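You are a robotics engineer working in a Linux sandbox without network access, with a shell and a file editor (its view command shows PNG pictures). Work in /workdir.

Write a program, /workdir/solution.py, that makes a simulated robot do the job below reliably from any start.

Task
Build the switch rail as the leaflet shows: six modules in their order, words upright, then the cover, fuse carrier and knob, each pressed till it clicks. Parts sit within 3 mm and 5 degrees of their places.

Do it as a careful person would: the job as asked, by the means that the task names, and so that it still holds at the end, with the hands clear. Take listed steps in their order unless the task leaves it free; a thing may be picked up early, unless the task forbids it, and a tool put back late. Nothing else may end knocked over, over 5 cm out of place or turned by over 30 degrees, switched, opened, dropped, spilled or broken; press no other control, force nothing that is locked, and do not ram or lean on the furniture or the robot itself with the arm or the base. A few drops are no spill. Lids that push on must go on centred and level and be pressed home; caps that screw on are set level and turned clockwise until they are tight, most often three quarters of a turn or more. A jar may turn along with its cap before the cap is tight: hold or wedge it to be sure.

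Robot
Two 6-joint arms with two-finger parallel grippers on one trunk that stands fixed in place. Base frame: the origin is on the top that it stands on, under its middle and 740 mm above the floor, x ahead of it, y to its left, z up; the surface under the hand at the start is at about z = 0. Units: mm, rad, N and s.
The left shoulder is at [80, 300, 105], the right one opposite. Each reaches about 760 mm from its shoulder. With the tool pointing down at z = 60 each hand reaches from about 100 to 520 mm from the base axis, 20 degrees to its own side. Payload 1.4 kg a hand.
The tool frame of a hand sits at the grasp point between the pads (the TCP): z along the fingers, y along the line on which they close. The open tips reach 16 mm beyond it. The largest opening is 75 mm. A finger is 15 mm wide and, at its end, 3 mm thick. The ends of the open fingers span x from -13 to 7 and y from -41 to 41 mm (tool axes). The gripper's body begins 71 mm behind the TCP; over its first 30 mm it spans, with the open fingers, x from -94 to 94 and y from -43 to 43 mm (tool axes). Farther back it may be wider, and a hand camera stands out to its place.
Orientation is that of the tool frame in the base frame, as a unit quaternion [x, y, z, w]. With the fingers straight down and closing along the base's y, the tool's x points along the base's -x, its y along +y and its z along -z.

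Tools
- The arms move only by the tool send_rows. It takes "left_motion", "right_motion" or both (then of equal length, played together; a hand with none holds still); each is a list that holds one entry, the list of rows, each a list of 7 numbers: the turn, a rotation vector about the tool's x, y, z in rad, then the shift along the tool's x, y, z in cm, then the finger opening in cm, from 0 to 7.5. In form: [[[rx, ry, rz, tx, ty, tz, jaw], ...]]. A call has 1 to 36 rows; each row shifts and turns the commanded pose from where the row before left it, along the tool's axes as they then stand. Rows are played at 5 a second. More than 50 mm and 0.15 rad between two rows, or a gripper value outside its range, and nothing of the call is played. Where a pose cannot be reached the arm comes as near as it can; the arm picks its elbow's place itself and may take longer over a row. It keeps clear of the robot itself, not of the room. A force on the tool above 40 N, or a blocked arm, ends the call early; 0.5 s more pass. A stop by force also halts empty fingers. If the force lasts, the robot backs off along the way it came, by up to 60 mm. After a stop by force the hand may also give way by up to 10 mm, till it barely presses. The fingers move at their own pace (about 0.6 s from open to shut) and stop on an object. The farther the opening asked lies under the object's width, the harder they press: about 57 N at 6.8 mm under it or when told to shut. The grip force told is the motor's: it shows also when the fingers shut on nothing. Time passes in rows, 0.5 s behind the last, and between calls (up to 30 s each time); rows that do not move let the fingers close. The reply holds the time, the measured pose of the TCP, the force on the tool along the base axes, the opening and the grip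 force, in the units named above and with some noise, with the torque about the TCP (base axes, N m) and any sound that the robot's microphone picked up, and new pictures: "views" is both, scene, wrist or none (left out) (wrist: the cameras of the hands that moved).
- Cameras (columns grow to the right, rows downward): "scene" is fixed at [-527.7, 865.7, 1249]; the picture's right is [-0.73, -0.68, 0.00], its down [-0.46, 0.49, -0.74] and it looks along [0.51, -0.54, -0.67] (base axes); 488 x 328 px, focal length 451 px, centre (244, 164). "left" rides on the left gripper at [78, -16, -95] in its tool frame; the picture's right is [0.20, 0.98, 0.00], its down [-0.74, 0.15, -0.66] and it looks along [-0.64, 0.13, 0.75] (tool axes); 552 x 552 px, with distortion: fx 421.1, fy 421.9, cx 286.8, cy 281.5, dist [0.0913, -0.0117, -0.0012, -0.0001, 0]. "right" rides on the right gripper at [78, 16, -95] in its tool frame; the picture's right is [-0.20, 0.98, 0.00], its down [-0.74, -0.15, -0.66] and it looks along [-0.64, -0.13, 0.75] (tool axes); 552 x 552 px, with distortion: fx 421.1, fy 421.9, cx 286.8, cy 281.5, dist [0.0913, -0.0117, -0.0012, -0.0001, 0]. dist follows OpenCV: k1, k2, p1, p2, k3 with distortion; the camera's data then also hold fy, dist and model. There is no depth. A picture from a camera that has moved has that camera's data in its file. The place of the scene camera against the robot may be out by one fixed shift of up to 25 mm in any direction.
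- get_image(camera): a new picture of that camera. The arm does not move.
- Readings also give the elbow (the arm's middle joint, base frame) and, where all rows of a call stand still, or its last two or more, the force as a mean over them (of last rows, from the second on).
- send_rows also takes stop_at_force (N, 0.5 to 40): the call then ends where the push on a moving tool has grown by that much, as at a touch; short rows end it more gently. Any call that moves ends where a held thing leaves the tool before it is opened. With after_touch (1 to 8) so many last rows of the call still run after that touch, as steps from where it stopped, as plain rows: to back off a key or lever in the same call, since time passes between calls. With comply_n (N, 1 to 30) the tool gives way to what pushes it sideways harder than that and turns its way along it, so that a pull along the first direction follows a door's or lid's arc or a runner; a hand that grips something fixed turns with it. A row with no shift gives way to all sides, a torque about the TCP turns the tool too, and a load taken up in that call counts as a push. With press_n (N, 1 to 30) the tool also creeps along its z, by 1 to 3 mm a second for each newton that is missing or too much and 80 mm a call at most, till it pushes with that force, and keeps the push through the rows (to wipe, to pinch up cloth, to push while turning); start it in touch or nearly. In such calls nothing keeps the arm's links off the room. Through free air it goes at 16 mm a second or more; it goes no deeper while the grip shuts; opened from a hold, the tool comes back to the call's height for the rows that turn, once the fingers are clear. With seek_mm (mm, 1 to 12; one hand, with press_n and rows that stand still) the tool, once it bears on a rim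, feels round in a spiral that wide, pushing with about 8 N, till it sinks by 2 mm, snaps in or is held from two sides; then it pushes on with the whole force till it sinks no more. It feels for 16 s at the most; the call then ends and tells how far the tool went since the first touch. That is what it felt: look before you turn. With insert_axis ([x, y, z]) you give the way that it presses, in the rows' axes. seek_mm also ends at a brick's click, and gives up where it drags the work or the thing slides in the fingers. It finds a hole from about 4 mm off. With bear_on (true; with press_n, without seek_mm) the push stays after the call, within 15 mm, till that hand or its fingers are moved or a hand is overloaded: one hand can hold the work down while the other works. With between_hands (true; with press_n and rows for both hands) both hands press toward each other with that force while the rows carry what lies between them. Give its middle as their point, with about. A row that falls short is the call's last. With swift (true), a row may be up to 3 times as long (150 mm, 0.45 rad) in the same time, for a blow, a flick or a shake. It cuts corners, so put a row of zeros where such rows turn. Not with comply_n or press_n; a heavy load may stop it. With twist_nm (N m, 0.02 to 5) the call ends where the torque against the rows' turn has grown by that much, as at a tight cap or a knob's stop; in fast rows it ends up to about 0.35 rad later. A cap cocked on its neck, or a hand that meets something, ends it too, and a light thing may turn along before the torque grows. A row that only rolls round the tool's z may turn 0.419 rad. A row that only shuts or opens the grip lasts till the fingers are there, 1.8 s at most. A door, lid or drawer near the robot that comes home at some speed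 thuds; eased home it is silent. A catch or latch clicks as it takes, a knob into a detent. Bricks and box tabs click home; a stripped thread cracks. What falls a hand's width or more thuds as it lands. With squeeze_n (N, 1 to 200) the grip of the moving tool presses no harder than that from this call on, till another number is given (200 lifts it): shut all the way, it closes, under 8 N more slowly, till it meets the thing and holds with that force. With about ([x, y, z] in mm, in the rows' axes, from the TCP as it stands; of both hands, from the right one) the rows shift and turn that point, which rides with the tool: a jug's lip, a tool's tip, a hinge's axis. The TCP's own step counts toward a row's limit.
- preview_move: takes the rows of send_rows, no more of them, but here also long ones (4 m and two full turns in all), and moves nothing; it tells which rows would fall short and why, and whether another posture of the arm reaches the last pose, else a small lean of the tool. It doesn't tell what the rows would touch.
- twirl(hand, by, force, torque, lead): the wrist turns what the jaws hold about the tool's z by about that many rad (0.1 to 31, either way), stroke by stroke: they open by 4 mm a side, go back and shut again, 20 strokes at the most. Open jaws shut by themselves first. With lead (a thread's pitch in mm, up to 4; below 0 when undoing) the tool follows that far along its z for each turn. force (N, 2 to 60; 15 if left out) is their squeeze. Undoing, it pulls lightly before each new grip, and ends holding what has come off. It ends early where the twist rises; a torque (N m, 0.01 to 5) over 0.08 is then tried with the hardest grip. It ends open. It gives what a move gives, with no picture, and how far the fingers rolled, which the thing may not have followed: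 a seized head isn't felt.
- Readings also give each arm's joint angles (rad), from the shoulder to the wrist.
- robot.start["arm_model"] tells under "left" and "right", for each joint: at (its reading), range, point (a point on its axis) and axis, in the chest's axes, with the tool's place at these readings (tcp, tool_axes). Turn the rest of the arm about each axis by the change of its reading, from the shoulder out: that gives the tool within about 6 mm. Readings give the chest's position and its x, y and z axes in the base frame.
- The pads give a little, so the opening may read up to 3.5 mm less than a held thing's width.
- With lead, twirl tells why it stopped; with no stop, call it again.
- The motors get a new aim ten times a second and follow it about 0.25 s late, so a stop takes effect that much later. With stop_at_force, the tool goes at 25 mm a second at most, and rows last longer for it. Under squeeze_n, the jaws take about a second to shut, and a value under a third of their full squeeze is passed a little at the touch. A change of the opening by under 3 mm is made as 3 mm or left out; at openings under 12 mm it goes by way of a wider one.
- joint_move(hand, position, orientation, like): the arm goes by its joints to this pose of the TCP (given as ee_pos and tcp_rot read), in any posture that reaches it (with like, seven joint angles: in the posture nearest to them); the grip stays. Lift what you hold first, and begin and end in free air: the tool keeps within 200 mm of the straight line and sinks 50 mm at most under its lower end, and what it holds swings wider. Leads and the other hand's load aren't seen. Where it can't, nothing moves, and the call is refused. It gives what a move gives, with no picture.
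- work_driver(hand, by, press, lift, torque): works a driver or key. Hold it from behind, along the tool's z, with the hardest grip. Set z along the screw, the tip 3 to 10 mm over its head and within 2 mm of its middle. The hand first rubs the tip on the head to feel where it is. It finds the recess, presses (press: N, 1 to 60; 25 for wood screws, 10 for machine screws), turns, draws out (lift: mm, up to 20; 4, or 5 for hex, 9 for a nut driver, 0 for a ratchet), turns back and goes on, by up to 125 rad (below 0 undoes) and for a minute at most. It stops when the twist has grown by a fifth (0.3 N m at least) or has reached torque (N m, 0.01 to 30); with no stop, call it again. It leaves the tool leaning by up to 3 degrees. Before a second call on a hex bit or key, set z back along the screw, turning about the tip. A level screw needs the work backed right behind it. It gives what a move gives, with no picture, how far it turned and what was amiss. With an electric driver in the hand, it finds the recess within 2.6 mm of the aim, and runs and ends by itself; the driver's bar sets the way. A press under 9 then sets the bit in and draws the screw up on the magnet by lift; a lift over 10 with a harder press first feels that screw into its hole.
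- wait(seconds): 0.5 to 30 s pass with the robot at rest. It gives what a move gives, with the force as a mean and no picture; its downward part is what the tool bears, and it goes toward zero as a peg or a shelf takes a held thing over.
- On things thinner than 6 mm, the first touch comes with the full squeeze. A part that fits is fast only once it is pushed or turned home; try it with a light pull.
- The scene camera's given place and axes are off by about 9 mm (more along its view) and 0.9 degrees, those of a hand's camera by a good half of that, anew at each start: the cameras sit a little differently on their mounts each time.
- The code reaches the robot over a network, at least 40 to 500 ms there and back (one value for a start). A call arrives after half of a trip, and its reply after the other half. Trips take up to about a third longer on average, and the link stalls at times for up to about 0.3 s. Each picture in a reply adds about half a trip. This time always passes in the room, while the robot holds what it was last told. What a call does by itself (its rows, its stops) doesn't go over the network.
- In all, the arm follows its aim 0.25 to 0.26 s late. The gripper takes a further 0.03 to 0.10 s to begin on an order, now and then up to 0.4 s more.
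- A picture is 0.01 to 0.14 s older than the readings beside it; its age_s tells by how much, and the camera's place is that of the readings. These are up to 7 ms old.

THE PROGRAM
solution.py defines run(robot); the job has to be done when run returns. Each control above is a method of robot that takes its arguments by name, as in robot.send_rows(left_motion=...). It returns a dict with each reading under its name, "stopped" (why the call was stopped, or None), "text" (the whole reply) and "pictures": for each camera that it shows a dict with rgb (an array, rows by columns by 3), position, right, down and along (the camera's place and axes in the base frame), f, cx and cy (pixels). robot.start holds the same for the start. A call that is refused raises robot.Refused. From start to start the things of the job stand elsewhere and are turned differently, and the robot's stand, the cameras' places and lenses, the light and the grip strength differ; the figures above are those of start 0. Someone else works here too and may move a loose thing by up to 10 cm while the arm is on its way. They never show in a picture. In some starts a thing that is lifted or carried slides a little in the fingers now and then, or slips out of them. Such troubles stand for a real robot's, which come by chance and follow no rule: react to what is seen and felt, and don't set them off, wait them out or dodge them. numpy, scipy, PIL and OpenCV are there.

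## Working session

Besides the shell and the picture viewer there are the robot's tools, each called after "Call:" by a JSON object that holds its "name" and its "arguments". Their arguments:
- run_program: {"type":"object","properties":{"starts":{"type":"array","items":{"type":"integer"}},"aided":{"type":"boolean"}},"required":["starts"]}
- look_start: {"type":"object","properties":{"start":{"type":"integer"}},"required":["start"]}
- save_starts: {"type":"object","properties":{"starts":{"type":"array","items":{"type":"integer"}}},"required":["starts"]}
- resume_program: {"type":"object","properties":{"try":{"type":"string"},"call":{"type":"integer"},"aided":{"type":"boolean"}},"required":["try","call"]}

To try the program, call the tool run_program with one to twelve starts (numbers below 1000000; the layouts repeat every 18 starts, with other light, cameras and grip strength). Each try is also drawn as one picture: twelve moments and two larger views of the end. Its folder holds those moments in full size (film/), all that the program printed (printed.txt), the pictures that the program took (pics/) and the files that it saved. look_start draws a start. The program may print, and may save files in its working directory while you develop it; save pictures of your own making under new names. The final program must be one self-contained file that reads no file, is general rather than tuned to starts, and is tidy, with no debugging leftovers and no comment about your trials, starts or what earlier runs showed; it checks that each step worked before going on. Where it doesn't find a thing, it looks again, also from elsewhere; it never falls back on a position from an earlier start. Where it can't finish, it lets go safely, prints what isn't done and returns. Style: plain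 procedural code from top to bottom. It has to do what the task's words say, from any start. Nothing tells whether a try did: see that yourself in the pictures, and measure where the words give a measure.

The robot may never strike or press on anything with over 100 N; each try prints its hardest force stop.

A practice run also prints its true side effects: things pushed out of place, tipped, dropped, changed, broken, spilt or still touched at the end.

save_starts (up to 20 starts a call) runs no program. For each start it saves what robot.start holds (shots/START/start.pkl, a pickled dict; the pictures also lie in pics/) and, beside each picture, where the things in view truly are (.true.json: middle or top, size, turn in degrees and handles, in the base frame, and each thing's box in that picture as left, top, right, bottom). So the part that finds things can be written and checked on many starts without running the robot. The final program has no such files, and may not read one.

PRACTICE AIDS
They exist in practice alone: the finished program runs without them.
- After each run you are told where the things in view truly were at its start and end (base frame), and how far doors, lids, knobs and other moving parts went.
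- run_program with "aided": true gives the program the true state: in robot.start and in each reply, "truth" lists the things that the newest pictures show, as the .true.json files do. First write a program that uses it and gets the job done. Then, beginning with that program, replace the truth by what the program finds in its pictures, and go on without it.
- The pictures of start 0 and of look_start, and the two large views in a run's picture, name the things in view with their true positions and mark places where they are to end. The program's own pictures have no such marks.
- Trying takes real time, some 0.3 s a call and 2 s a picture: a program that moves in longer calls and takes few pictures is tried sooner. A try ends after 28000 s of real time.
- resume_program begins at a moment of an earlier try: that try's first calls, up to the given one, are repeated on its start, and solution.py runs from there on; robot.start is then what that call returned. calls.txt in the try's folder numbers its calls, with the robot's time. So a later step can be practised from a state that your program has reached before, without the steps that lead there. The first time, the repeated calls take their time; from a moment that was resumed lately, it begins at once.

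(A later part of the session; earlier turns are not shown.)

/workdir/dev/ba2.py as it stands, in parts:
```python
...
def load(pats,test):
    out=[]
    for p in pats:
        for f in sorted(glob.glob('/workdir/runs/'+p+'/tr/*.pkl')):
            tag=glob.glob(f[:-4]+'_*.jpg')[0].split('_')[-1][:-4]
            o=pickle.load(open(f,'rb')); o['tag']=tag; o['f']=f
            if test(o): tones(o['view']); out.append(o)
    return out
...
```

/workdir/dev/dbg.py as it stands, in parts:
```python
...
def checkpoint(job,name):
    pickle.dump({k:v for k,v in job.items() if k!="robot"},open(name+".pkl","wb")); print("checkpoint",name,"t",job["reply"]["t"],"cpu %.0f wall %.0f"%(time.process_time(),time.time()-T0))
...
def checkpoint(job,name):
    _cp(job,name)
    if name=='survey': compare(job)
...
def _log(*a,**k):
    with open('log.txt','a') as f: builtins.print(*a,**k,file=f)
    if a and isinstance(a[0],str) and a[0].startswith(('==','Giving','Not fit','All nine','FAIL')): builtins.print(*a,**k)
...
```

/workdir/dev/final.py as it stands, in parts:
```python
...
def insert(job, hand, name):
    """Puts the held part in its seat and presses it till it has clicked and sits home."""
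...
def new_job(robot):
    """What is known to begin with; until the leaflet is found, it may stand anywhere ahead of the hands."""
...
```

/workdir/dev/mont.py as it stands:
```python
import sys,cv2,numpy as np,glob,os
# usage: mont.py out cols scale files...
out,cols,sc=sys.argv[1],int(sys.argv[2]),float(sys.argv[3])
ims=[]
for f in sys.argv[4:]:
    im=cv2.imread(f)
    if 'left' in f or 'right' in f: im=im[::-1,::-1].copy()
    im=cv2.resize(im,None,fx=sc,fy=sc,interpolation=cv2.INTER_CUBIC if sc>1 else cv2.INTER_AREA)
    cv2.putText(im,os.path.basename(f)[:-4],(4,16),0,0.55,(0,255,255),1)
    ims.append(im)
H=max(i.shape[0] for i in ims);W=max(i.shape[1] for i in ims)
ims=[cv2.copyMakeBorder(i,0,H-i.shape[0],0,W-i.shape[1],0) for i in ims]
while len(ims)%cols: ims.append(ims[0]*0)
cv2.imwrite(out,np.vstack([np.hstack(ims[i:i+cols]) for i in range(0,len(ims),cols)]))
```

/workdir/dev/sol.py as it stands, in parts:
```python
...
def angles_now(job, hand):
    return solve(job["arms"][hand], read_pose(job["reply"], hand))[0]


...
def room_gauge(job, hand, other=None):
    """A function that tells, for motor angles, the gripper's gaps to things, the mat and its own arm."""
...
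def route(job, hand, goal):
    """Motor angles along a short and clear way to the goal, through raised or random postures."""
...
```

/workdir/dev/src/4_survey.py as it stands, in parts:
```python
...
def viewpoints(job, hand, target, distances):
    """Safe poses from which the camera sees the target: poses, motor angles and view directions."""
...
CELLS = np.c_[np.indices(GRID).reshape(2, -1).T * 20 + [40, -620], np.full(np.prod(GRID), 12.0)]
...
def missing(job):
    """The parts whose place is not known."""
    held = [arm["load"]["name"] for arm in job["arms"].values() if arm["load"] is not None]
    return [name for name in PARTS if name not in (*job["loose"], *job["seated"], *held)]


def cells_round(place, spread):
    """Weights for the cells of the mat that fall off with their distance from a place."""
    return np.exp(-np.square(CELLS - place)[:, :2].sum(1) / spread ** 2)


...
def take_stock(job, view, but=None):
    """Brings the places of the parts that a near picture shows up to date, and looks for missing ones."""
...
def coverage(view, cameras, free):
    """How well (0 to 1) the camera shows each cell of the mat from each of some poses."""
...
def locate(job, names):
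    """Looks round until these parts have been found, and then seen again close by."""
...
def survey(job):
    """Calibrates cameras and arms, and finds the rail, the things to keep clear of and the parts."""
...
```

Call:
{"name": "run_program", "arguments": {"starts": [126,127,128,129,130,131,132,133,134,135], "aided": false}}

```text
start 126: the program ran to its end; ended at 1180 s after 524 calls; force stops 0; side effects: none; picture: runs/053_start126/film.png
truly, at the start (base frame, mm): white fuse module middle [456.0, -266.0, 17.0], turned 50.0 degrees; red oven module middle [450.0, -163.0, 14.0], turned 17.0 degrees; blue fridge module middle [260.0, 226.0, 14.0], turned 5.0 degrees; green washer module middle [211.0, -106.0, 14.0], turned -11.0 degrees; grey dimmer module middle [376.0, 211.0, 14.0], turned 47.0 degrees; switch rail cover middle [379.0, 11.0, 4.0], turned -92.0 degrees; black fuse carrier middle [465.0, -365.0, 10.0], turned 142.0 degrees; dimmer knob middle [204.0, -45.0, 9.0], turned 8.0 degrees; rail housing carton middle [515.0, 360.0, 30.0], turned -92.0 degrees; switch rail leaflet middle [613.0, -86.0, 133.0], turned -88.0 degrees; rail module carton middle [515.0, -640.0, 30.0], turned -88.0 degrees
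truly, at the end (base frame, mm): switch rail cover middle [300.0, -140.0, 48.0], turned 90.0 degrees; dimmer knob middle [300.0, -218.0, 62.0], turned 87.0 degrees; rail housing carton middle [515.0, 360.0, 30.0], turned -92.0 degrees; rail module carton middle [515.0, -640.0, 30.0], turned -88.0 degrees
Trying again: the red oven module is not where it was.
Trying again: the right hand does not get there.
Trying again: the right hand met something.
All nine parts are fitted.

start 127: the program ran to its end; ended at 1323 s after 593 calls; force stops 0; side effects: none; picture: runs/053_start127/film.png
truly, at the start (base frame, mm): red oven module middle [339.0, -268.0, 14.0], turned 97.0 degrees; blue fridge module middle [378.0, 190.0, 14.0], turned -49.0 degrees; green washer module middle [271.0, -337.0, 14.0], turned -115.0 degrees; yellow hood module middle [319.0, 55.0, 14.0], turned -169.0 degrees; grey dimmer module middle [187.0, 20.0, 14.0], turned -99.0 degrees; switch rail cover middle [343.0, -113.0, 4.0], turned -86.0 degrees; black fuse carrier middle [159.0, -64.0, 10.0], turned 84.0 degrees; dimmer knob middle [240.0, 182.0, 9.0], turned -106.0 degrees; rail module carton middle [465.0, -490.0, 30.0], turned -88.0 degrees; switch rail leaflet middle [551.0, -121.0, 133.0], turned -97.0 degrees; rail housing carton middle [465.0, 510.0, 30.0], turned -92.0 degrees
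truly, at the end (base frame, mm): red oven module middle [250.0, 57.0, 40.0], turned -90.0 degrees; blue fridge module middle [250.0, 25.0, 40.0], turned -90.0 degrees; green washer module middle [250.0, -6.0, 40.0], turned -90.0 degrees; yellow hood module middle [250.0, -36.0, 40.0], turned -90.0 degrees; grey dimmer module middle [250.0, -68.0, 43.0], turned -90.0 degrees; switch rail cover middle [250.0, 10.0, 48.0], turned 90.0 degrees; black fuse carrier middle [250.0, 87.0, 55.0], turned 90.0 degrees; dimmer knob middle [250.0, -68.0, 62.0], turned 52.0 degrees; rail module carton middle [465.0, -490.0, 30.0], turned -88.0 degrees; rail housing carton middle [465.0, 510.0, 30.0], turned -92.0 degrees
Trying again: the left hand did not get there (stopped in row 11 (left hand): the held thing left the tool; the commanded pose is now the measured one).
Trying again: the blue fridge module lies the other way round.
Trying again: the right hand did not get there (stopped in row 9 (right hand): the held thing left the tool; the commanded pose is now the measured one).
All nine parts are fitted.

start 128: the program ran to its end; ended at 1078 s after 528 calls; force stops 0; side effects: none; picture: runs/053_start128/film.png
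truly, at the start (base frame, mm): white fuse module middle [230.0, -385.0, 17.0], turned 93.0 degrees; red oven module middle [149.0, -65.0, 14.0], turned 157.0 degrees; blue fridge module middle [214.0, 60.0, 14.0], turned -71.0 degrees; green washer module middle [484.0, -57.0, 14.0], turned 26.0 degrees; yellow hood module middle [392.0, 68.0, 14.0], turned -2.0 degrees; grey dimmer module middle [93.0, 85.0, 14.0], turned -77.0 degrees; switch rail cover middle [464.0, -212.0, 4.0], turned -88.0 degrees; black fuse carrier middle [362.0, -127.0, 10.0], turned 0.0 degrees; dimmer knob middle [392.0, 209.0, 9.0], turned -66.0 degrees; rail housing carton middle [515.0, 460.0, 30.0], turned -92.0 degrees; rail module carton middle [515.0, -540.0, 30.0], turned -88.0 degrees; switch rail leaflet middle [624.0, -40.0, 133.0], turned -90.0 degrees
truly, at the end (base frame, mm): red oven module middle [300.0, 6.0, 40.0], turned -90.0 degrees; blue fridge module middle [300.0, -25.0, 40.0], turned -90.0 degrees; green washer module middle [300.0, -56.0, 40.0], turned -90.0 degrees; yellow hood module middle [300.0, -87.0, 40.0], turned -90.0 degrees; switch rail cover middle [300.0, -40.0, 48.0], turned 90.0 degrees; dimmer knob middle [300.0, -117.0, 62.0], turned -27.0 degrees; rail housing carton middle [515.0, 460.0, 30.0], turned -92.0 degrees; rail module carton middle [515.0, -540.0, 30.0], turned -88.0 degrees
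Trying again: the white fuse module is not where it was.
All nine parts are fitted.

start 129: the program ran to its end; ended at 1066 s after 484 calls; force stops 0; side effects: none; picture: runs/053_start129/film.png
truly, at the start (base frame, mm): white fuse module middle [381.0, -259.0, 17.0], turned 132.0 degrees; red oven module middle [354.0, -131.0, 14.0], turned 130.0 degrees; blue fridge module middle [405.0, 213.0, 14.0], turned -147.0 degrees; green washer module middle [190.0, 131.0, 14.0], turned -170.0 degrees; yellow hood module middle [248.0, 247.0, 14.0], turned -103.0 degrees; grey dimmer module middle [279.0, 419.0, 14.0], turned 75.0 degrees; switch rail cover middle [438.0, 51.0, 4.0], turned 97.0 degrees; black fuse carrier middle [205.0, 56.0, 10.0], turned 42.0 degrees; dimmer knob middle [200.0, 362.0, 9.0], turned -27.0 degrees; rail module carton middle [515.0, -440.0, 30.0], turned -88.0 degrees; rail housing carton middle [515.0, 560.0, 30.0], turned -92.0 degrees; switch rail leaflet middle [624.0, 60.0, 133.0], turned -90.0 degrees
truly, at the end (base frame, mm): white fuse module middle [300.0, 138.0, 37.0], turned 90.0 degrees; red oven module middle [300.0, 107.0, 40.0], turned -90.0 degrees; blue fridge module middle [300.0, 76.0, 40.0], turned -90.0 degrees; green washer module middle [300.0, 45.0, 40.0], turned -90.0 degrees; yellow hood module middle [300.0, 14.0, 40.0], turned -90.0 degrees; grey dimmer module middle [300.0, -17.0, 43.0], turned 90.0 degrees; switch rail cover middle [300.0, 60.0, 48.0], turned 90.0 degrees; black fuse carrier middle [300.0, 138.0, 55.0], turned 90.0 degrees; dimmer knob middle [300.0, -17.0, 62.0], turned -41.0 degrees; rail module carton middle [515.0, -440.0, 30.0], turned -88.0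 degrees; rail housing carton middle [515.0, 560.0, 30.0], turned -92.0 degrees
All nine parts are fitted.

start 130: the program ran to its end; ended at 1125 s after 509 calls; force stops 0; side effects: none; picture: runs/053_start130/film.png
truly, at the start (base frame, mm): white fuse module middle [170.0, -84.0, 17.0], turned -179.0 degrees; red oven module middle [265.0, -336.0, 14.0], turned -35.0 degrees; blue fridge module middle [345.0, -228.0, 14.0], turned 83.0 degrees; green washer module middle [338.0, -346.0, 14.0], turned -4.0 degrees; yellow hood module middle [242.0, 218.0, 14.0], turned -112.0 degrees; grey dimmer module middle [351.0, 107.0, 14.0], turned -96.0 degrees; switch rail cover middle [428.0, -300.0, 4.0], turned -90.0 degrees; black fuse carrier middle [147.0, -219.0, 10.0], turned -138.0 degrees; dimmer knob middle [51.0, 144.0, 9.0], turned -6.0 degrees; rail housing carton middle [465.0, 410.0, 30.0], turned -92.0 degrees; switch rail leaflet middle [574.0, -90.0, 133.0], turned -90.0 degrees; rail module carton middle [465.0, -590.0, 30.0], turned -88.0 degrees
truly, at the end (base frame, mm): white fuse module middle [250.0, -12.0, 36.0], turned -90.0 degrees; red oven module middle [250.0, -44.0, 40.0], turned -90.0 degrees; blue fridge module middle [250.0, -75.0, 40.0], turned -90.0 degrees; green washer module middle [250.0, -106.0, 40.0], turned -90.0 degrees; yellow hood module middle [250.0, -137.0, 40.0], turned -90.0 degrees; switch rail cover middle [250.0, -90.0, 48.0], turned -90.0 degrees; black fuse carrier middle [250.0, -12.0, 55.0], turned -90.0 degrees; dimmer knob middle [250.0, -168.0, 62.0], turned -20.0 degrees; rail housing carton middle [465.0, 410.0, 30.0], turned -92.0 degrees; rail module carton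 middle [465.0, -590.0, 30.0], turned -88.0 degrees
All nine parts are fitted.

start 131: the program ran to its end; ended at 905 s after 446 calls; force stops 0; side effects: none; picture: runs/053_start131/film.png
truly, at the start (base frame, mm): white fuse module middle [407.0, -464.0, 17.0], turned 103.0 degrees; blue fridge module middle [342.0, 129.0, 14.0], turned -7.0 degrees; green washer module middle [390.0, -341.0, 14.0], turned -117.0 degrees; yellow hood module middle [192.0, -174.0, 14.0], turned -47.0 degrees; grey dimmer module middle [95.0, 89.0, 14.0], turned -52.0 degrees; switch rail cover middle [429.0, -84.0, 4.0], turned 78.0 degrees; black fuse carrier middle [279.0, -312.0, 10.0], turned 8.0 degrees; dimmer knob middle [212.0, -56.0, 9.0], turned 98.0 degrees; rail housing carton middle [515.0, 360.0, 30.0], turned -92.0 degrees; switch rail leaflet middle [603.0, -236.0, 133.0], turned -88.0 degrees; rail module carton middle [515.0, -640.0, 30.0], turned -88.0 degrees
truly, at the end (base frame, mm): red oven module middle [300.0, -94.0, 40.0], turned -90.0 degrees; blue fridge module middle [300.0, -124.0, 40.0], turned -90.0 degrees; green washer module middle [300.0, -155.0, 40.0], turned -90.0 degrees; yellow hood module middle [300.0, -187.0, 40.0], turned -90.0 degrees; grey dimmer module middle [300.0, -218.0, 43.0], turned -90.0 degrees; switch rail cover middle [300.0, -140.0, 48.0], turned 90.0 degrees; black fuse carrier middle [300.0, -62.0, 55.0], turned 90.0 degrees; dimmer knob middle [300.0, -218.0, 62.0], turned 82.0 degrees; rail housing carton middle [515.0, 360.0, 30.0], turned -92.0 degrees; rail module carton middle [515.0, -640.0, 30.0], turned -88.0 degrees; switch rail leaflet middle [603.0, -236.0, 133.0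], turned -88.0 degrees
All nine parts are fitted.

start 132: the program ran to its end; ended at 1170 s after 533 calls; force stops 0; side effects: none; picture: runs/053_start132/film.png
truly, at the start (base frame, mm): white fuse module middle [335.0, -371.0, 17.0], turned 97.0 degrees; red oven module middle [139.0, -191.0, 14.0], turned -43.0 degrees; blue fridge module middle [401.0, 138.0, 14.0], turned -19.0 degrees; green washer module middle [316.0, -305.0, 14.0], turned -15.0 degrees; yellow hood module middle [368.0, -12.0, 14.0], turned 99.0 degrees; grey dimmer module middle [271.0, 322.0, 14.0], turned -91.0 degrees; switch rail cover middle [466.0, -101.0, 4.0], turned 89.0 degrees; black fuse carrier middle [383.0, -108.0, 10.0], turned -10.0 degrees; dimmer knob middle [483.0, 238.0, 9.0], turned -91.0 degrees; rail module carton middle [515.0, -490.0, 30.0], turned -88.0 degrees; rail housing carton middle [515.0, 510.0, 30.0], turned -92.0 degrees; switch rail leaflet middle [624.0, 10.0, 133.0], turned -90.0 degrees
truly, at the end (base frame, mm): white fuse module middle [300.0, 88.0, 37.0], turned -90.0 degrees; red oven module middle [300.0, 56.0, 40.0], turned -90.0 degrees; blue fridge module middle [300.0, 26.0, 40.0], turned -90.0 degrees; green washer module middle [300.0, -6.0, 40.0], turned -90.0 degrees; yellow hood module middle [300.0, -37.0, 40.0], turned -90.0 degrees; grey dimmer module middle [300.0, -67.0, 43.0], turned -90.0 degrees; switch rail cover middle [300.0, 10.0, 48.0], turned 90.0 degrees; black fuse carrier middle [300.0, 87.0, 55.0], turned -90.0 degrees; dimmer knob middle [300.0, -67.0, 62.0], turned 104.0 degrees; rail module carton middle [515.0, -490.0, 30.0], turned -88.0 degrees; rail housing carton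 middle [515.0, 510.0, 30.0], turned -92.0 degrees
Trying again: the left hand did not get there (it fell short).
All nine parts are fitted.

start 133: the program ran to its end; ended at 1168 s after 564 calls; force stops 0; side effects: none; picture: runs/053_start133/film.png
truly, at the start (base frame, mm): white fuse module middle [390.0, -131.0, 17.0], turned 137.0 degrees; red oven module middle [145.0, -224.0, 14.0], turned 35.0 degrees; blue fridge module middle [235.0, 140.0, 14.0], turned -35.0 degrees; green washer module middle [140.0, -139.0, 14.0], turned 161.0 degrees; yellow hood module middle [401.0, 331.0, 14.0], turned -131.0 degrees; grey dimmer module middle [365.0, 52.0, 14.0], turned -39.0 degrees; switch rail cover middle [370.0, -268.0, 4.0], turned 173.0 degrees; black fuse carrier middle [350.0, -378.0, 10.0], turned -21.0 degrees; dimmer knob middle [436.0, 67.0, 9.0], turned -21.0 degrees; rail housing carton middle [515.0, 460.0, 30.0], turned -92.0 degrees; rail module carton middle [515.0, -540.0, 30.0], turned -88.0 degrees; switch rail leaflet middle [624.0, -40.0, 133.0], turned -90.0 degrees
truly, at the end (base frame, mm): white fuse module middle [300.0, 38.0, 37.0], turned -90.0 degrees; red oven module middle [300.0, 7.0, 40.0], turned -90.0 degrees; blue fridge module middle [300.0, -25.0, 40.0], turned -90.0 degrees; green washer module middle [300.0, -56.0, 40.0], turned -90.0 degrees; yellow hood module middle [300.0, -87.0, 40.0], turned -90.0 degrees; grey dimmer module middle [300.0, -118.0, 43.0], turned -90.0 degrees; switch rail cover middle [300.0, -40.0, 48.0], turned -90.0 degrees; black fuse carrier middle [301.0, 38.0, 55.0], turned -90.0 degrees; dimmer knob middle [300.0, -118.0, 62.0], turned 152.0 degrees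; rail housing carton middle [515.0, 460.0, 30.0], turned -92.0 degrees; rail module carton middle [515.0, -540.0, 30.0], turned -88.0 degrees
Trying again: the left hand did not get there (stopped in row 6 (left hand): the held thing left the tool; the commanded pose is now the measured one).
Trying again: the yellow hood module is not where it was.
Trying again: the left hand does not get there.
All nine parts are fitted.

start 134: the program ran to its end; ended at 389 s after 111 calls; force stops 0; side effects: none; picture: runs/053_start134/film.png
truly, at the start (base frame, mm): white fuse module middle [464.0, -266.0, 17.0], turned 96.0 degrees; red oven module middle [192.0, -40.0, 14.0], turned 158.0 degrees; blue fridge module middle [137.0, 196.0, 14.0], turned 60.0 degrees; green washer module middle [390.0, -216.0, 14.0], turned 140.0 degrees; yellow hood module middle [419.0, 198.0, 14.0], turned 156.0 degrees; grey dimmer module middle [478.0, 35.0, 14.0], turned 133.0 degrees; switch rail cover middle [371.0, -17.0, 4.0], turned 91.0 degrees; dimmer knob middle [239.0, 77.0, 9.0], turned -51.0 degrees; rail housing carton middle [515.0, 460.0, 30.0], turned -92.0 degrees; rail module carton middle [515.0, -540.0, 30.0], turned -88.0 degrees; switch rail leaflet middle [624.0, -40.0, 133.0], turned -90.0 degrees
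truly, at the end (base frame, mm): white fuse module middle [464.0, -266.0, 17.0], turned 96.0 degrees; red oven module middle [192.0, -40.0, 14.0], turned 158.0 degrees; green washer module middle [390.0, -216.0, 14.0], turned 140.0 degrees; yellow hood module middle [419.0, 198.0, 14.0], turned 156.0 degrees; grey dimmer module middle [478.0, 35.0, 14.0], turned 133.0 degrees; switch rail cover middle [371.0, -17.0, 4.0], turned 91.0 degrees; black fuse carrier middle [141.0, -392.0, 10.0], turned -14.0 degrees; rail housing carton middle [515.0, 460.0, 30.0], turned -92.0 degrees; rail module carton middle [515.0, -540.0, 30.0], turned -88.0 degrees
Giving up: not in sight: fuse carrier.
Not fitted: white fuse module, red oven module, blue fridge module, green washer module, yellow hood module, grey dimmer module, cover, fuse carrier, knob.

start 135: the program ran to its end; ended at 1123 s after 556 calls; force stops 0; side effects: none; picture: runs/053_start135/film.png
truly, at the start (base frame, mm): red oven module middle [288.0, -293.0, 14.0], turned -74.0 degrees; blue fridge module middle [309.0, 343.0, 14.0], turned 73.0 degrees; green washer module middle [366.0, -189.0, 14.0], turned 107.0 degrees; yellow hood module middle [347.0, 242.0, 14.0], turned -16.0 degrees; grey dimmer module middle [241.0, -113.0, 14.0], turned 151.0 degrees; switch rail cover middle [406.0, 46.0, 4.0], turned -93.0 degrees; black fuse carrier middle [157.0, -34.0, 10.0], turned 70.0 degrees; dimmer knob middle [303.0, 126.0, 9.0], turned 57.0 degrees; rail housing carton middle [515.0, 460.0, 30.0], turned -92.0 degrees; rail module carton middle [515.0, -540.0, 30.0], turned -88.0 degrees; switch rail leaflet middle [608.0, -49.0, 133.0], turned -93.0 degrees
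truly, at the end (base frame, mm): white fuse module middle [300.0, 38.0, 37.0], turned -90.0 degrees; red oven module middle [300.0, 6.0, 40.0], turned -90.0 degrees; blue fridge module middle [300.0, -24.0, 40.0], turned -90.0 degrees; green washer module middle [300.0, -56.0, 40.0], turned -90.0 degrees; yellow hood module middle [300.0, -87.0, 40.0], turned -90.0 degrees; grey dimmer module middle [300.0, -117.0, 43.0], turned -90.0 degrees; switch rail cover middle [300.0, -40.0, 48.0], turned -90.0 degrees; black fuse carrier middle [301.0, 38.0, 55.0], turned 90.0 degrees; dimmer knob middle [300.0, -117.0, 62.0], turned -79.0 degrees; rail module carton middle [515.0, -540.0, 30.0], turned -88.0 degrees; rail housing carton middle [515.0, 460.0, 30.0], turned -92.0 degrees
Trying again: the right hand did not get there (stopped in row 4 (right hand): the held thing left the tool; the commanded pose is now the measured one).
Trying again: the right hand did not get there (stopped in row 11 (right hand): the held thing left the tool; the commanded pose is now the measured one).
All nine parts are fitted.
```

```bash
cd /workdir; cp solution.py dev/final_053.py; ls runs/053_start134/pics | grep png | wc -l; cat runs/053_start134/pics/$(ls runs/053_start134/pics | grep json | sed -n 20p); python3 - <<'E'
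import json,glob,numpy as np
P=np.array([141,-392,10.])
for f in sorted(glob.glob('/workdir/runs/053_start134/pics/*.json')):
    j=json.load(open(f)); c=j.get('camera',j)
    try: R=np.c_[c['right'],c['down'],c['along']]
    except Exception as e: print(f,j.keys()); break
    s=R.T@(P-c['position'])
    u=s[:2]/s[2]*c['f']+[c['cx'],c['cy']]
    if s[2]>0 and (u>-30).all() and (u<580).all(): print(f.split('/')[-1],np.round(c['position']),'d %.0f'%np.linalg.norm(s),np.round(u))
E
```

```text
48
{"position": [81.8, -122.9, 309.2], "right": [0.7283, 0.646, 0.2287], "down": [0.5917, -0.7611, 0.2659], "along": [0.3458, -0.0584, -0.9365], "f": 421.1, "cx": 286.8, "cy": 281.5, "fy": 421.9, "dist": [0.0913, -0.0117, -0.0012, -0.0001, 0], "model": "radial", "age_s": 0.033}000_scene.json [-117.  418.  779.] d 1146 [364. 136.]
038_right.json [ 227. -211.  311.] d 362 [ 92. 424.]
041_right.json [ 202. -270.  283.] d 305 [ 52. 233.]
044_right.json [  82. -123.  309.] d 407 [ 22. 495.]
069_left.json [309. -19. 247.] d 473 [577. 541.]
078_left.json [297. 102. 375.] d 634 [452. 352.]
087_right.json [ 288. -485.  322.] d 358 [562. 220.]
094_left.json [154. 136. 252.] d 580 [ 94. 296.]
116_left.json [ 147. -195.  298.] d 349 [137. 137.]
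119_right.json [ 160. -299.  223.] d 233 [258. 152.]
121_right.json [ 270. -245.  302.] d 351 [354. 541.]
128_right.json [ 175. -281.  222.] d 242 [178. 158.]
131_right.json [ 162. -296.  227.] d 238 [260. 155.]
134_left.json [ 180. -265.  292.] d 312 [277. 128.]
138_right.json [  52. -368.  229.] d 237 [339. 156.]
140_right.json [ 211. -309.  223.] d 239 [256. 168.]
```

```bash
cd /workdir/runs/053_start134/pics; python3 /workdir/dev/mont.py /workdir/dev/v/a.png 3 0.9 041_right.png 119_right.png 128_right.png 131_right.png 138_right.png 140_right.png; ls *.png | tr '\n' ' '
```

```text
000_left.png 000_right.png 000_scene.png 002_left.png 004_left.png 007_left.png 008_left.png 010_right.png 012_right.png 015_right.png 016_right.png 021_left.png 023_left.png 026_left.png 029_left.png 031_left.png 034_left.png 038_right.png 041_right.png 044_right.png 046_right.png 049_right.png 054_right.png 056_right.png 060_right.png 064_right.png 069_left.png 072_left.png 074_left.png 078_left.png 080_left.png 083_left.png 087_right.png 090_right.png 094_left.png 099_right.png 104_left.png 106_left.png 111_right.png 116_left.png 119_right.png 121_right.png 125_left.png 128_right.png 131_right.png 134_left.png 138_right.png 140_right.png 
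```

View /workdir/dev/v/a.png

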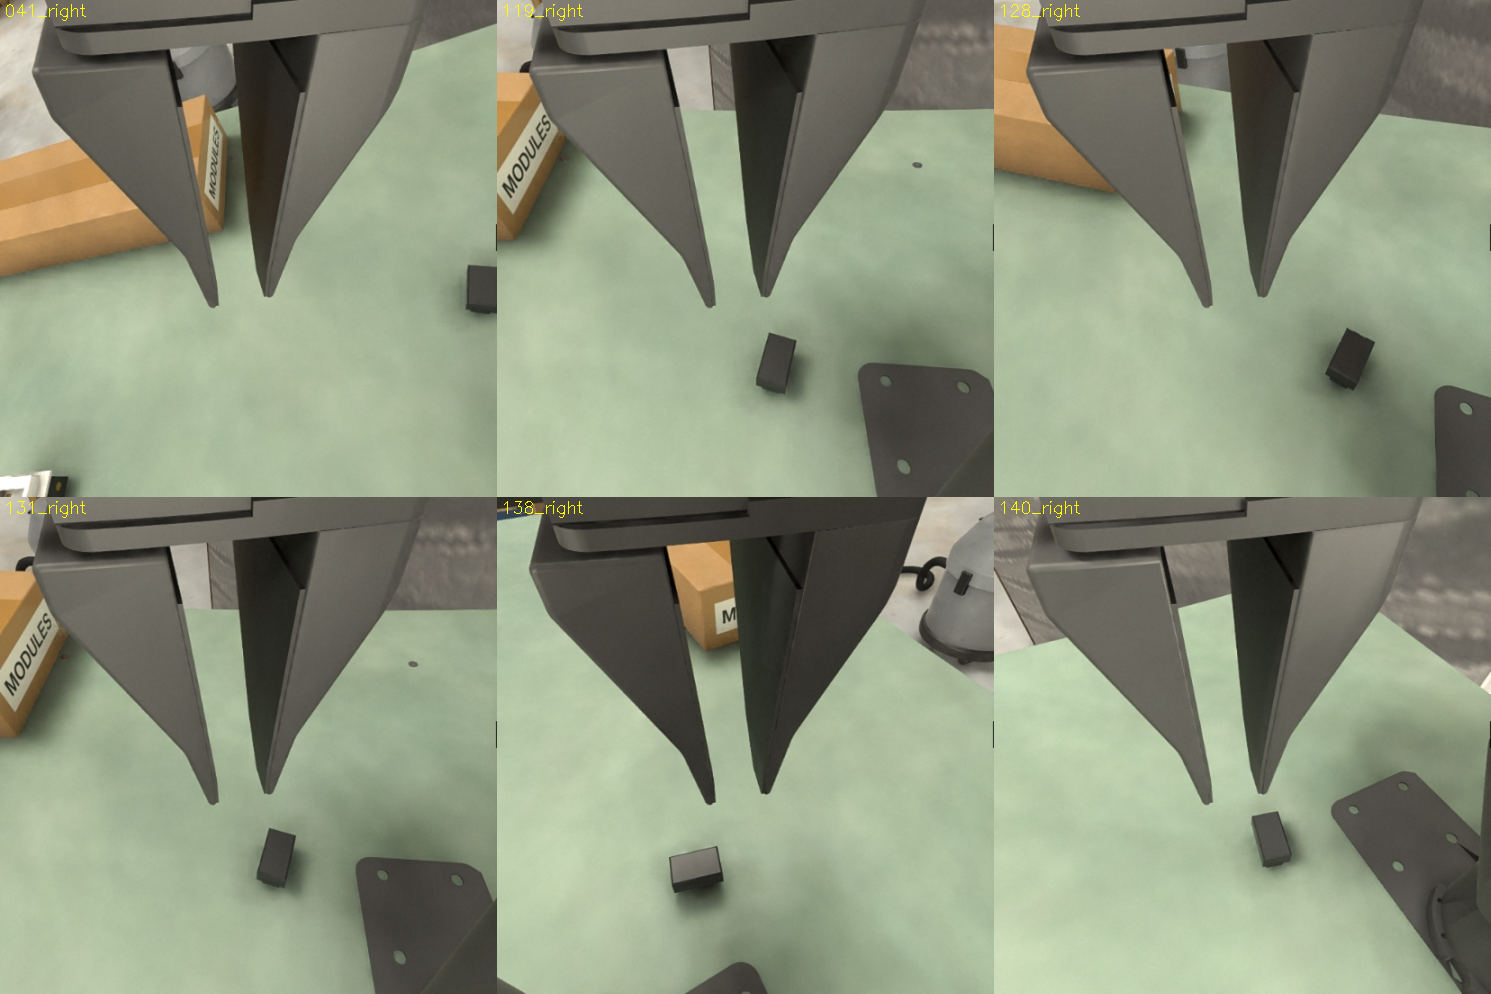

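```bash
cd /workdir; grep -n "DBG" dev/src/4_survey.py | cut -c1-220; cat > solution.py <<'E'
import sys,os; sys.path.insert(0,'/workdir/dev')
os.environ['KEEPV']='1'
from dbg import *
import dbg
def run(robot):
    job=S.new_job(robot)
    S.survey(job); checkpoint(job,'survey')
    ex=S.explore; k=[0]
    def explore(job,wanted,hands=S.HANDS):
        tgt=S.CELLS[wanted.argmax()]
        v=ex(job,wanted,hands); k[0]+=1
        dbg._log('EXPLORE',k[0],tgt[:2],'none' if v is None else v['hand'],'missing',S.missing(job),'doubtful',[n for n in job['loose'] if n not in job['sure']])
        if v is not None: pickle.dump(({a:b for a,b in job.items() if a!='robot'},v),open('ex%02d.pkl'%k[0],'wb'))
        return v
    S.explore=explore
    try: S.locate(job,S.PARTS); dbg._log('== located')
    except S.Setback as e: dbg._log('==',e)
E
python3 -c "import ast;ast.parse(open('solution.py').read())"
```

```text
237:        print("    %s fit" % name, [int(-f.fun) for f in fits], fit.x, fit.nfev)  #DBG
356:        print("    SWAP", name, best, {k[:4]: int(v) for k, v in fits.items()})  #DBG
408:            old = job["loose"][name]  #DBG
410:            if sure < 0.6 or name not in job["sure"] or size(offset(old, pose, MIDDLES[name])[:2]) > 5: trace(job, view, name, pose, "stock", sure=sure, shown=shown, moved=offset(old, pose, MIDDLES[name]))  #DBG
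457:        if name is not None and sure > .4: trace(job, view, name, pose, "spot", sure=sure, shown=shown, at=pose[:3, 3], label=label)  #DBG
481:    if fits: trace(job, view, name, pose, "hunt", sure=sure, shown=shown, at=apply(pose, MIDDLES[name]), up=pose[2, :3])  #DBG
491:    print("    cover fit %.2f" % fit, pose[:2, 3])  #DBG
573:    print("    rail fit %.2f" % fit, job["rail"][:2, 3])  #DBG
597:    keep_views(job, views)  #DBG
```

Call:
{"name": "run_program", "arguments": {"starts": [134]}}

```text
start 134: the program ran to its end; ended at 438 s after 130 calls; force stops 0; side effects: none; picture: runs/054_start134/film.png
truly, at the start (base frame, mm): white fuse module middle [464.0, -266.0, 17.0], turned 96.0 degrees; red oven module middle [192.0, -40.0, 14.0], turned 158.0 degrees; blue fridge module middle [137.0, 196.0, 14.0], turned 60.0 degrees; green washer module middle [390.0, -216.0, 14.0], turned 140.0 degrees; yellow hood module middle [419.0, 198.0, 14.0], turned 156.0 degrees; grey dimmer module middle [478.0, 35.0, 14.0], turned 133.0 degrees; switch rail cover middle [371.0, -17.0, 4.0], turned 91.0 degrees; dimmer knob middle [239.0, 77.0, 9.0], turned -51.0 degrees; rail housing carton middle [515.0, 460.0, 30.0], turned -92.0 degrees; rail module carton middle [515.0, -540.0, 30.0], turned -88.0 degrees; switch rail leaflet middle [624.0, -40.0, 133.0], turned -90.0 degrees
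truly, at the end (base frame, mm): white fuse module middle [464.0, -266.0, 17.0], turned 96.0 degrees; red oven module middle [192.0, -40.0, 14.0], turned 158.0 degrees; green washer module middle [390.0, -216.0, 14.0], turned 140.0 degrees; yellow hood module middle [419.0, 198.0, 14.0], turned 156.0 degrees; grey dimmer module middle [478.0, 35.0, 14.0], turned 133.0 degrees; switch rail cover middle [371.0, -17.0, 4.0], turned 91.0 degrees; black fuse carrier middle [141.0, -392.0, 10.0], turned -14.0 degrees; rail housing carton middle [515.0, 460.0, 30.0], turned -92.0 degrees; rail module carton middle [515.0, -540.0, 30.0], turned -88.0 degrees
== MISSING fuse carrier
== not in sight: fuse carrier
```

```bash
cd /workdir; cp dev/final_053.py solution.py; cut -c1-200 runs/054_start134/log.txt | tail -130
```

```text
    rail fit 0.21 [297. -56.]
    leaflet fit [20450, 20448, 20464] [227.15  -0.59  -0.4 ] 55
    carton fit [30765, 30770, 30778] [211.5  501.99  -9.17] 81
    carton fit [3918, 3923, 4039] [ 223.71 -502.07    3.66] 46
    cover fit 0.53 [375. -17.]
  1 t186 l red ov spot sure=0.74 shown=0.86 at=[397.4 207.3 10.8] label=red oven module
  2 t186 l blue f spot sure=0.85 shown=1 at=[144.0 214.1 11.2] label=blue fridge module
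  3 t186 l knob spot sure=0.79 shown=1 at=[236.4 80.3 -0.3] label=knob
  4 t186 l grey d spot sure=0.64 shown=1 at=[462.4 55.5 10.3] label=grey dimmer module
  5 t186 l red ov spot sure=0.71 shown=1 at=[174.1 -36.0 10.9] label=white fuse module
    SWAP white fuse module red oven module {'yell': -1891, 'blue': -1867, 'whit': -1652, 'red ': -1499, 'gree': -1891, 'grey': -1714}
  6 t186 r green  spot sure=0.76 shown=1 at=[372.3 -204.5 10.4] label=green washer module
  7 t186 r white  spot sure=0.73 shown=1 at=[459.8 -265.8 -0.5] label=yellow hood module
    SWAP yellow hood module white fuse module {'yell': -2331, 'blue': -2348, 'whit': -366, 'red ': -2345, 'gree': -2348, 'grey': -418}
  8 t186 r fuse c spot sure=0.94 shown=0.67 at=[140.1 -391.5 0.3] label=fuse carrier
  9 t186 r fuse c spot sure=0.91 shown=0.80 at=[138.8 -392.9 -0.0] label=fuse carrier
 10 t186 l white  spot sure=0.41 shown=0.19 at=[567.4 613.9 10.9] label=None
 11 t186 r knob spot sure=0.74 shown=0.29 at=[334.9 -523.4 13.7] label=knob
 12 t186 r knob spot sure=0.63 shown=0.59 at=[335.6 -557.8 13.7] label=knob
checkpoint survey t 186.5 cpu 69 wall 168
 rail [2.9 0.2 0.0 0.0 0.0 -0.2] sightings [4, 6]
== MISSING fuse carrier
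EXPLORE 1 [ 460. -260.] right missing ['fuse carrier'] doubtful ['cover', 'blue fridge module', 'knob', 'grey dimmer module', 'red oven module', 'green washer module', 'white fuse module', 'yellow hoo
 13 t221 r white  stock sure=0.87 shown=1 moved=[4.0 -3.9 -1.2 -0.8 0.4 -0.6]
 14 t221 r green  stock sure=0.81 shown=1 moved=[3.4 -2.9 -1.3 -0.4 -0.5 0.1]
EXPLORE 2 [180. -40.] right missing ['fuse carrier'] doubtful ['cover', 'blue fridge module', 'knob', 'grey dimmer module', 'red oven module', 'yellow hood module']
 15 t226 r red ov stock sure=0.88 shown=1 moved=[0.7 4.5 1.6 0.0 -0.0 -0.1]
EXPLORE 3 [140. 220.] right missing ['fuse carrier'] doubtful ['cover', 'blue fridge module', 'knob', 'grey dimmer module', 'yellow hood module']
 16 t231 r blue f stock sure=0.85 shown=0.92 moved=[5.4 1.3 7.3 0.3 0.8 -0.4]
 17 t231 r knob stock sure=0.87 shown=1 moved=[4.6 0.6 5.1 -0.2 -0.6 5.0]
EXPLORE 4 [400. 200.] right missing ['fuse carrier'] doubtful ['cover', 'grey dimmer module', 'yellow hood module']
 18 t234 r yellow stock sure=0.79 shown=0.87 moved=[7.5 -1.9 6.1 0.3 -0.4 0.0]
 19 t234 r grey d stock sure=0.72 shown=1 moved=[2.9 -2.9 3.1 0.2 -0.3 -0.2]
EXPLORE 5 [380. -20.] right missing ['fuse carrier'] doubtful ['cover']
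 20 t239 r cover stock sure=0.88 shown=1 moved=[0.7 -0.4 0.5 0.2 0.5 0.7]
EXPLORE 6 [ 140. -380.] none missing ['fuse carrier'] doubtful []
EXPLORE 7 [ 140. -380.] none missing ['fuse carrier'] doubtful []
EXPLORE 8 [ 140. -380.] none missing ['fuse carrier'] doubtful []
EXPLORE 9 [ 140. -380.] none missing ['fuse carrier'] doubtful []
EXPLORE 10 [ 140. -380.] none missing ['fuse carrier'] doubtful []
EXPLORE 11 [ 140. -380.] none missing ['fuse carrier'] doubtful []
EXPLORE 12 [ 140. -380.] none missing ['fuse carrier'] doubtful []
EXPLORE 13 [ 180. -400.] none missing ['fuse carrier'] doubtful []
EXPLORE 14 [ 180. -400.] none missing ['fuse carrier'] doubtful []
EXPLORE 15 [ 180. -400.] right missing ['fuse carrier'] doubtful []
EXPLORE 16 [ 180. -400.] none missing ['fuse carrier'] doubtful []
EXPLORE 17 [  40. -440.] right missing ['fuse carrier'] doubtful []
EXPLORE 18 [  40. -440.] left missing ['fuse carrier'] doubtful []
 21 t274 l yellow stock sure=0.84 shown=0.99 moved=[-5.8 0.1 -2.4 -0.3 -0.4 -0.1]
EXPLORE 19 [  40. -440.] right missing ['fuse carrier'] doubtful []
EXPLORE 20 [  40. -440.] right missing ['fuse carrier'] doubtful []
EXPLORE 21 [  40. -440.] right missing ['fuse carrier'] doubtful []
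 22 t299 r fuse c spot sure=0.97 shown=1 at=[136.6 -390.6 0.2] label=fuse carrier
EXPLORE 22 [ 140. -400.] none missing [] doubtful ['fuse carrier']
EXPLORE 23 [ 140. -400.] none missing [] doubtful ['fuse carrier']
EXPLORE 24 [ 140. -400.] none missing [] doubtful ['fuse carrier']
EXPLORE 25 [ 140. -400.] none missing ['fuse carrier'] doubtful []
EXPLORE 26 [ 140. -340.] none missing ['fuse carrier'] doubtful []
EXPLORE 27 [ 140. -340.] left missing ['fuse carrier'] doubtful []
EXPLORE 28 [  80. -400.] right missing ['fuse carrier'] doubtful []
EXPLORE 29 [ 220. -420.] right missing ['fuse carrier'] doubtful []
 23 t337 r fuse c spot sure=0.98 shown=1 at=[137.8 -392.2 -0.2] label=fuse carrier
EXPLORE 30 [ 140. -400.] none missing [] doubtful ['fuse carrier']
EXPLORE 31 [ 140. -400.] none missing [] doubtful ['fuse carrier']
EXPLORE 32 [ 140. -400.] none missing [] doubtful ['fuse carrier']
EXPLORE 33 [ 160. -440.] none missing ['fuse carrier'] doubtful []
EXPLORE 34 [ 200. -420.] none missing ['fuse carrier'] doubtful []
EXPLORE 35 [ 200. -420.] left missing ['fuse carrier'] doubtful []
EXPLORE 36 [ 220. -420.] right missing ['fuse carrier'] doubtful []
 24 t363 r fuse c spot sure=0.85 shown=1 at=[136.6 -390.4 -0.4] label=fuse carrier
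EXPLORE 37 [ 140. -400.] none missing [] doubtful ['fuse carrier']
EXPLORE 38 [ 140. -400.] none missing [] doubtful ['fuse carrier']
EXPLORE 39 [ 140. -400.] none missing [] doubtful ['fuse carrier']
EXPLORE 40 [ 220. -420.] right missing ['fuse carrier'] doubtful []
 25 t369 r fuse c spot sure=0.96 shown=1 at=[137.7 -391.3 -0.0] label=fuse carrier
EXPLORE 41 [ 140. -400.] none missing [] doubtful ['fuse carrier']
EXPLORE 42 [ 140. -400.] none missing [] doubtful ['fuse carrier']
EXPLORE 43 [ 140. -400.] none missing [] doubtful ['fuse carrier']
EXPLORE 44 [ 180. -460.] none missing ['fuse carrier'] doubtful []
EXPLORE 45 [ 180. -460.] right missing ['fuse carrier'] doubtful []
 26 t374 r fuse c spot sure=0.85 shown=1 at=[137.5 -391.4 0.5] label=fuse carrier
EXPLORE 46 [ 140. -400.] none missing [] doubtful ['fuse carrier']
EXPLORE 47 [ 140. -400.] none missing [] doubtful ['fuse carrier']
EXPLORE 48 [ 140. -400.] none missing [] doubtful ['fuse carrier']
EXPLORE 49 [ 200. -460.] none missing ['fuse carrier'] doubtful []
EXPLORE 50 [ 200. -460.] left missing ['fuse carrier'] doubtful []
EXPLORE 51 [ 200. -460.] right missing ['fuse carrier'] doubtful []
EXPLORE 52 [ 220. -280.] left missing ['fuse carrier'] doubtful []
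EXPLORE 53 [  80. -540.] right missing ['fuse carrier'] doubtful []
== not in sight: fuse carrier
```

```bash
cd /workdir/dev; cat > t80.py <<'E'
import pickle,numpy as np,sol as S,time
np.set_printoptions(precision=2,suppress=True,linewidth=200)
job,v=pickle.load(open('../runs/054_start134/ex21.pkl','rb'))
S.trace=lambda *a,**k:None
S.take_stock(job,v)
print({h:S.angles_now(job,h) for h in S.HANDS})
wanted=S.cells_round(job['loose'][S.CARRIER][:3,3],25)
target=S.CELLS[S.cv2.GaussianBlur(wanted.reshape(S.GRID),(0,0),3,borderType=0).argmax()]
for hand in S.HANDS:
    arm=job['arms'][hand]
    G,q,_=S.viewpoints(job,hand,target,(230,300))
    shown=S.coverage(arm['view'],G@arm['mount'],arm['view']['free'])
    worth=shown@wanted/(1+0.06*np.abs(q-S.angles_now(job,hand)).sum(1))
    print(hand,len(G))
    for i in np.argsort(-worth)[:8]:
        try: r=len(S.route(job,hand,G[i]))
        except S.Setback as e: r=e
        print('  %.2f'%worth[i],q[i],G[i][:3,3],S.room_gauge(job,hand,S.PARKED)(q[i:i+1])[0],r)
E
python3 t80.py; sed -n 60,132p ../runs/054_start134/calls.txt | tr '\n' ';' | sed 's/ s send_rows/ S/g; s/ s get_image/ I/g'; grep -n "SHORT" src/*.py | cut -c1-260
```

```text
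{'left': array([-0.8 , -0.2 ,  1.86,  1.25,  1.56,  0.01]), 'right': array([-0.96, -0.39,  2.11,  1.45,  1.59,  0.39])}
60 173.8 S;61 174.0 I;62 178.1 S;63 178.3 I;64 183.9 S;65 186.5 S;66 186.7 I;67 221.3 S;68 221.5 I;69 226.3 S;70 226.5 I;71 231.3 S;72 231.5 I;73 234.5 S;74 234.7 I;75 239.2 S;76 239.4 I;77 248.6 S;78 250.1 S;79 250.3 I;80 258.2 S;81 258.4 I;82 267.6 S;83 269.5 S;84 274.4 S;85 274.6 I;86 281.4 S;87 284.4 S;88 284.6 I;89 290.7 S;90 290.9 I;91 298.9 S;92 299.1 I;93 302.6 S;94 310.6 S;95 311.5 S;96 311.7 I;97 321.4 S;98 322.3 S;99 327.9 S;100 328.2 I;101 336.8 S;102 337.0 I;103 340.5 S;104 348.4 S;105 349.3 S;106 349.5 I;107 358.9 S;108 360.0 S;109 362.9 S;110 363.1 I;111 369.0 S;112 369.2 I;113 374.4 S;114 374.6 I;115 378.3 S;116 386.3 S;117 387.2 S;118 387.3 I;119 396.8 S;120 397.7 S;121 403.8 S;122 404.1 I;123 411.5 S;124 419.4 S;125 420.3 S;126 420.5 I;127 430.9 S;128 431.8 S;129 437.4 S;130 437.8 I;src/2_arms.py:207:        if "short" in job["reply"]["text"]: print("    SHORT", [l[:170] for l in job["reply"]["text"].split("\n") if "short" in l], angles_now(job, hand))  #DBGTraceback (most recent call last):
  File "/workdir/dev/t80.py", line 12, in <module>
    shown=S.coverage(arm['view'],G@arm['mount'],arm['view']['free'])
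  File "/workdir/dev/sol.py", line 1396, in coverage
    shown = sample(cv2.erode(free.astype(np.float32), disc(15), borderValue=0), pixels)
  File "/workdir/dev/sol.py", line 633, in sample
    return cv2.remap(image, pixels[..., 0], pixels[..., 1], cv2.INTER_LINEAR)
           ~~~~~~~~~^^^^^^^^^^^^^^^^^^^^^^^^^^^^^^^^^^^^^^^^^^^^^^^^^^^^^^^^^
cv2.error: OpenCV(4.12.0) /io/opencv/modules/imgproc/src/imgwarp.cpp:1703: error: (-215:Assertion failed) !_map1.empty() in function 'remap'
```

```bash
cd /workdir/dev; sed -i 's/^    shown=S.coverage/    if not len(G): print(hand,"no viewpoints"); continue\n    shown=S.coverage/' t80.py; python3 t80.py
```

```text
{'left': array([-0.8 , -0.2 ,  1.86,  1.25,  1.56,  0.01]), 'right': array([-0.96, -0.39,  2.11,  1.45,  1.59,  0.39])}
left no viewpoints
right no viewpoints
```

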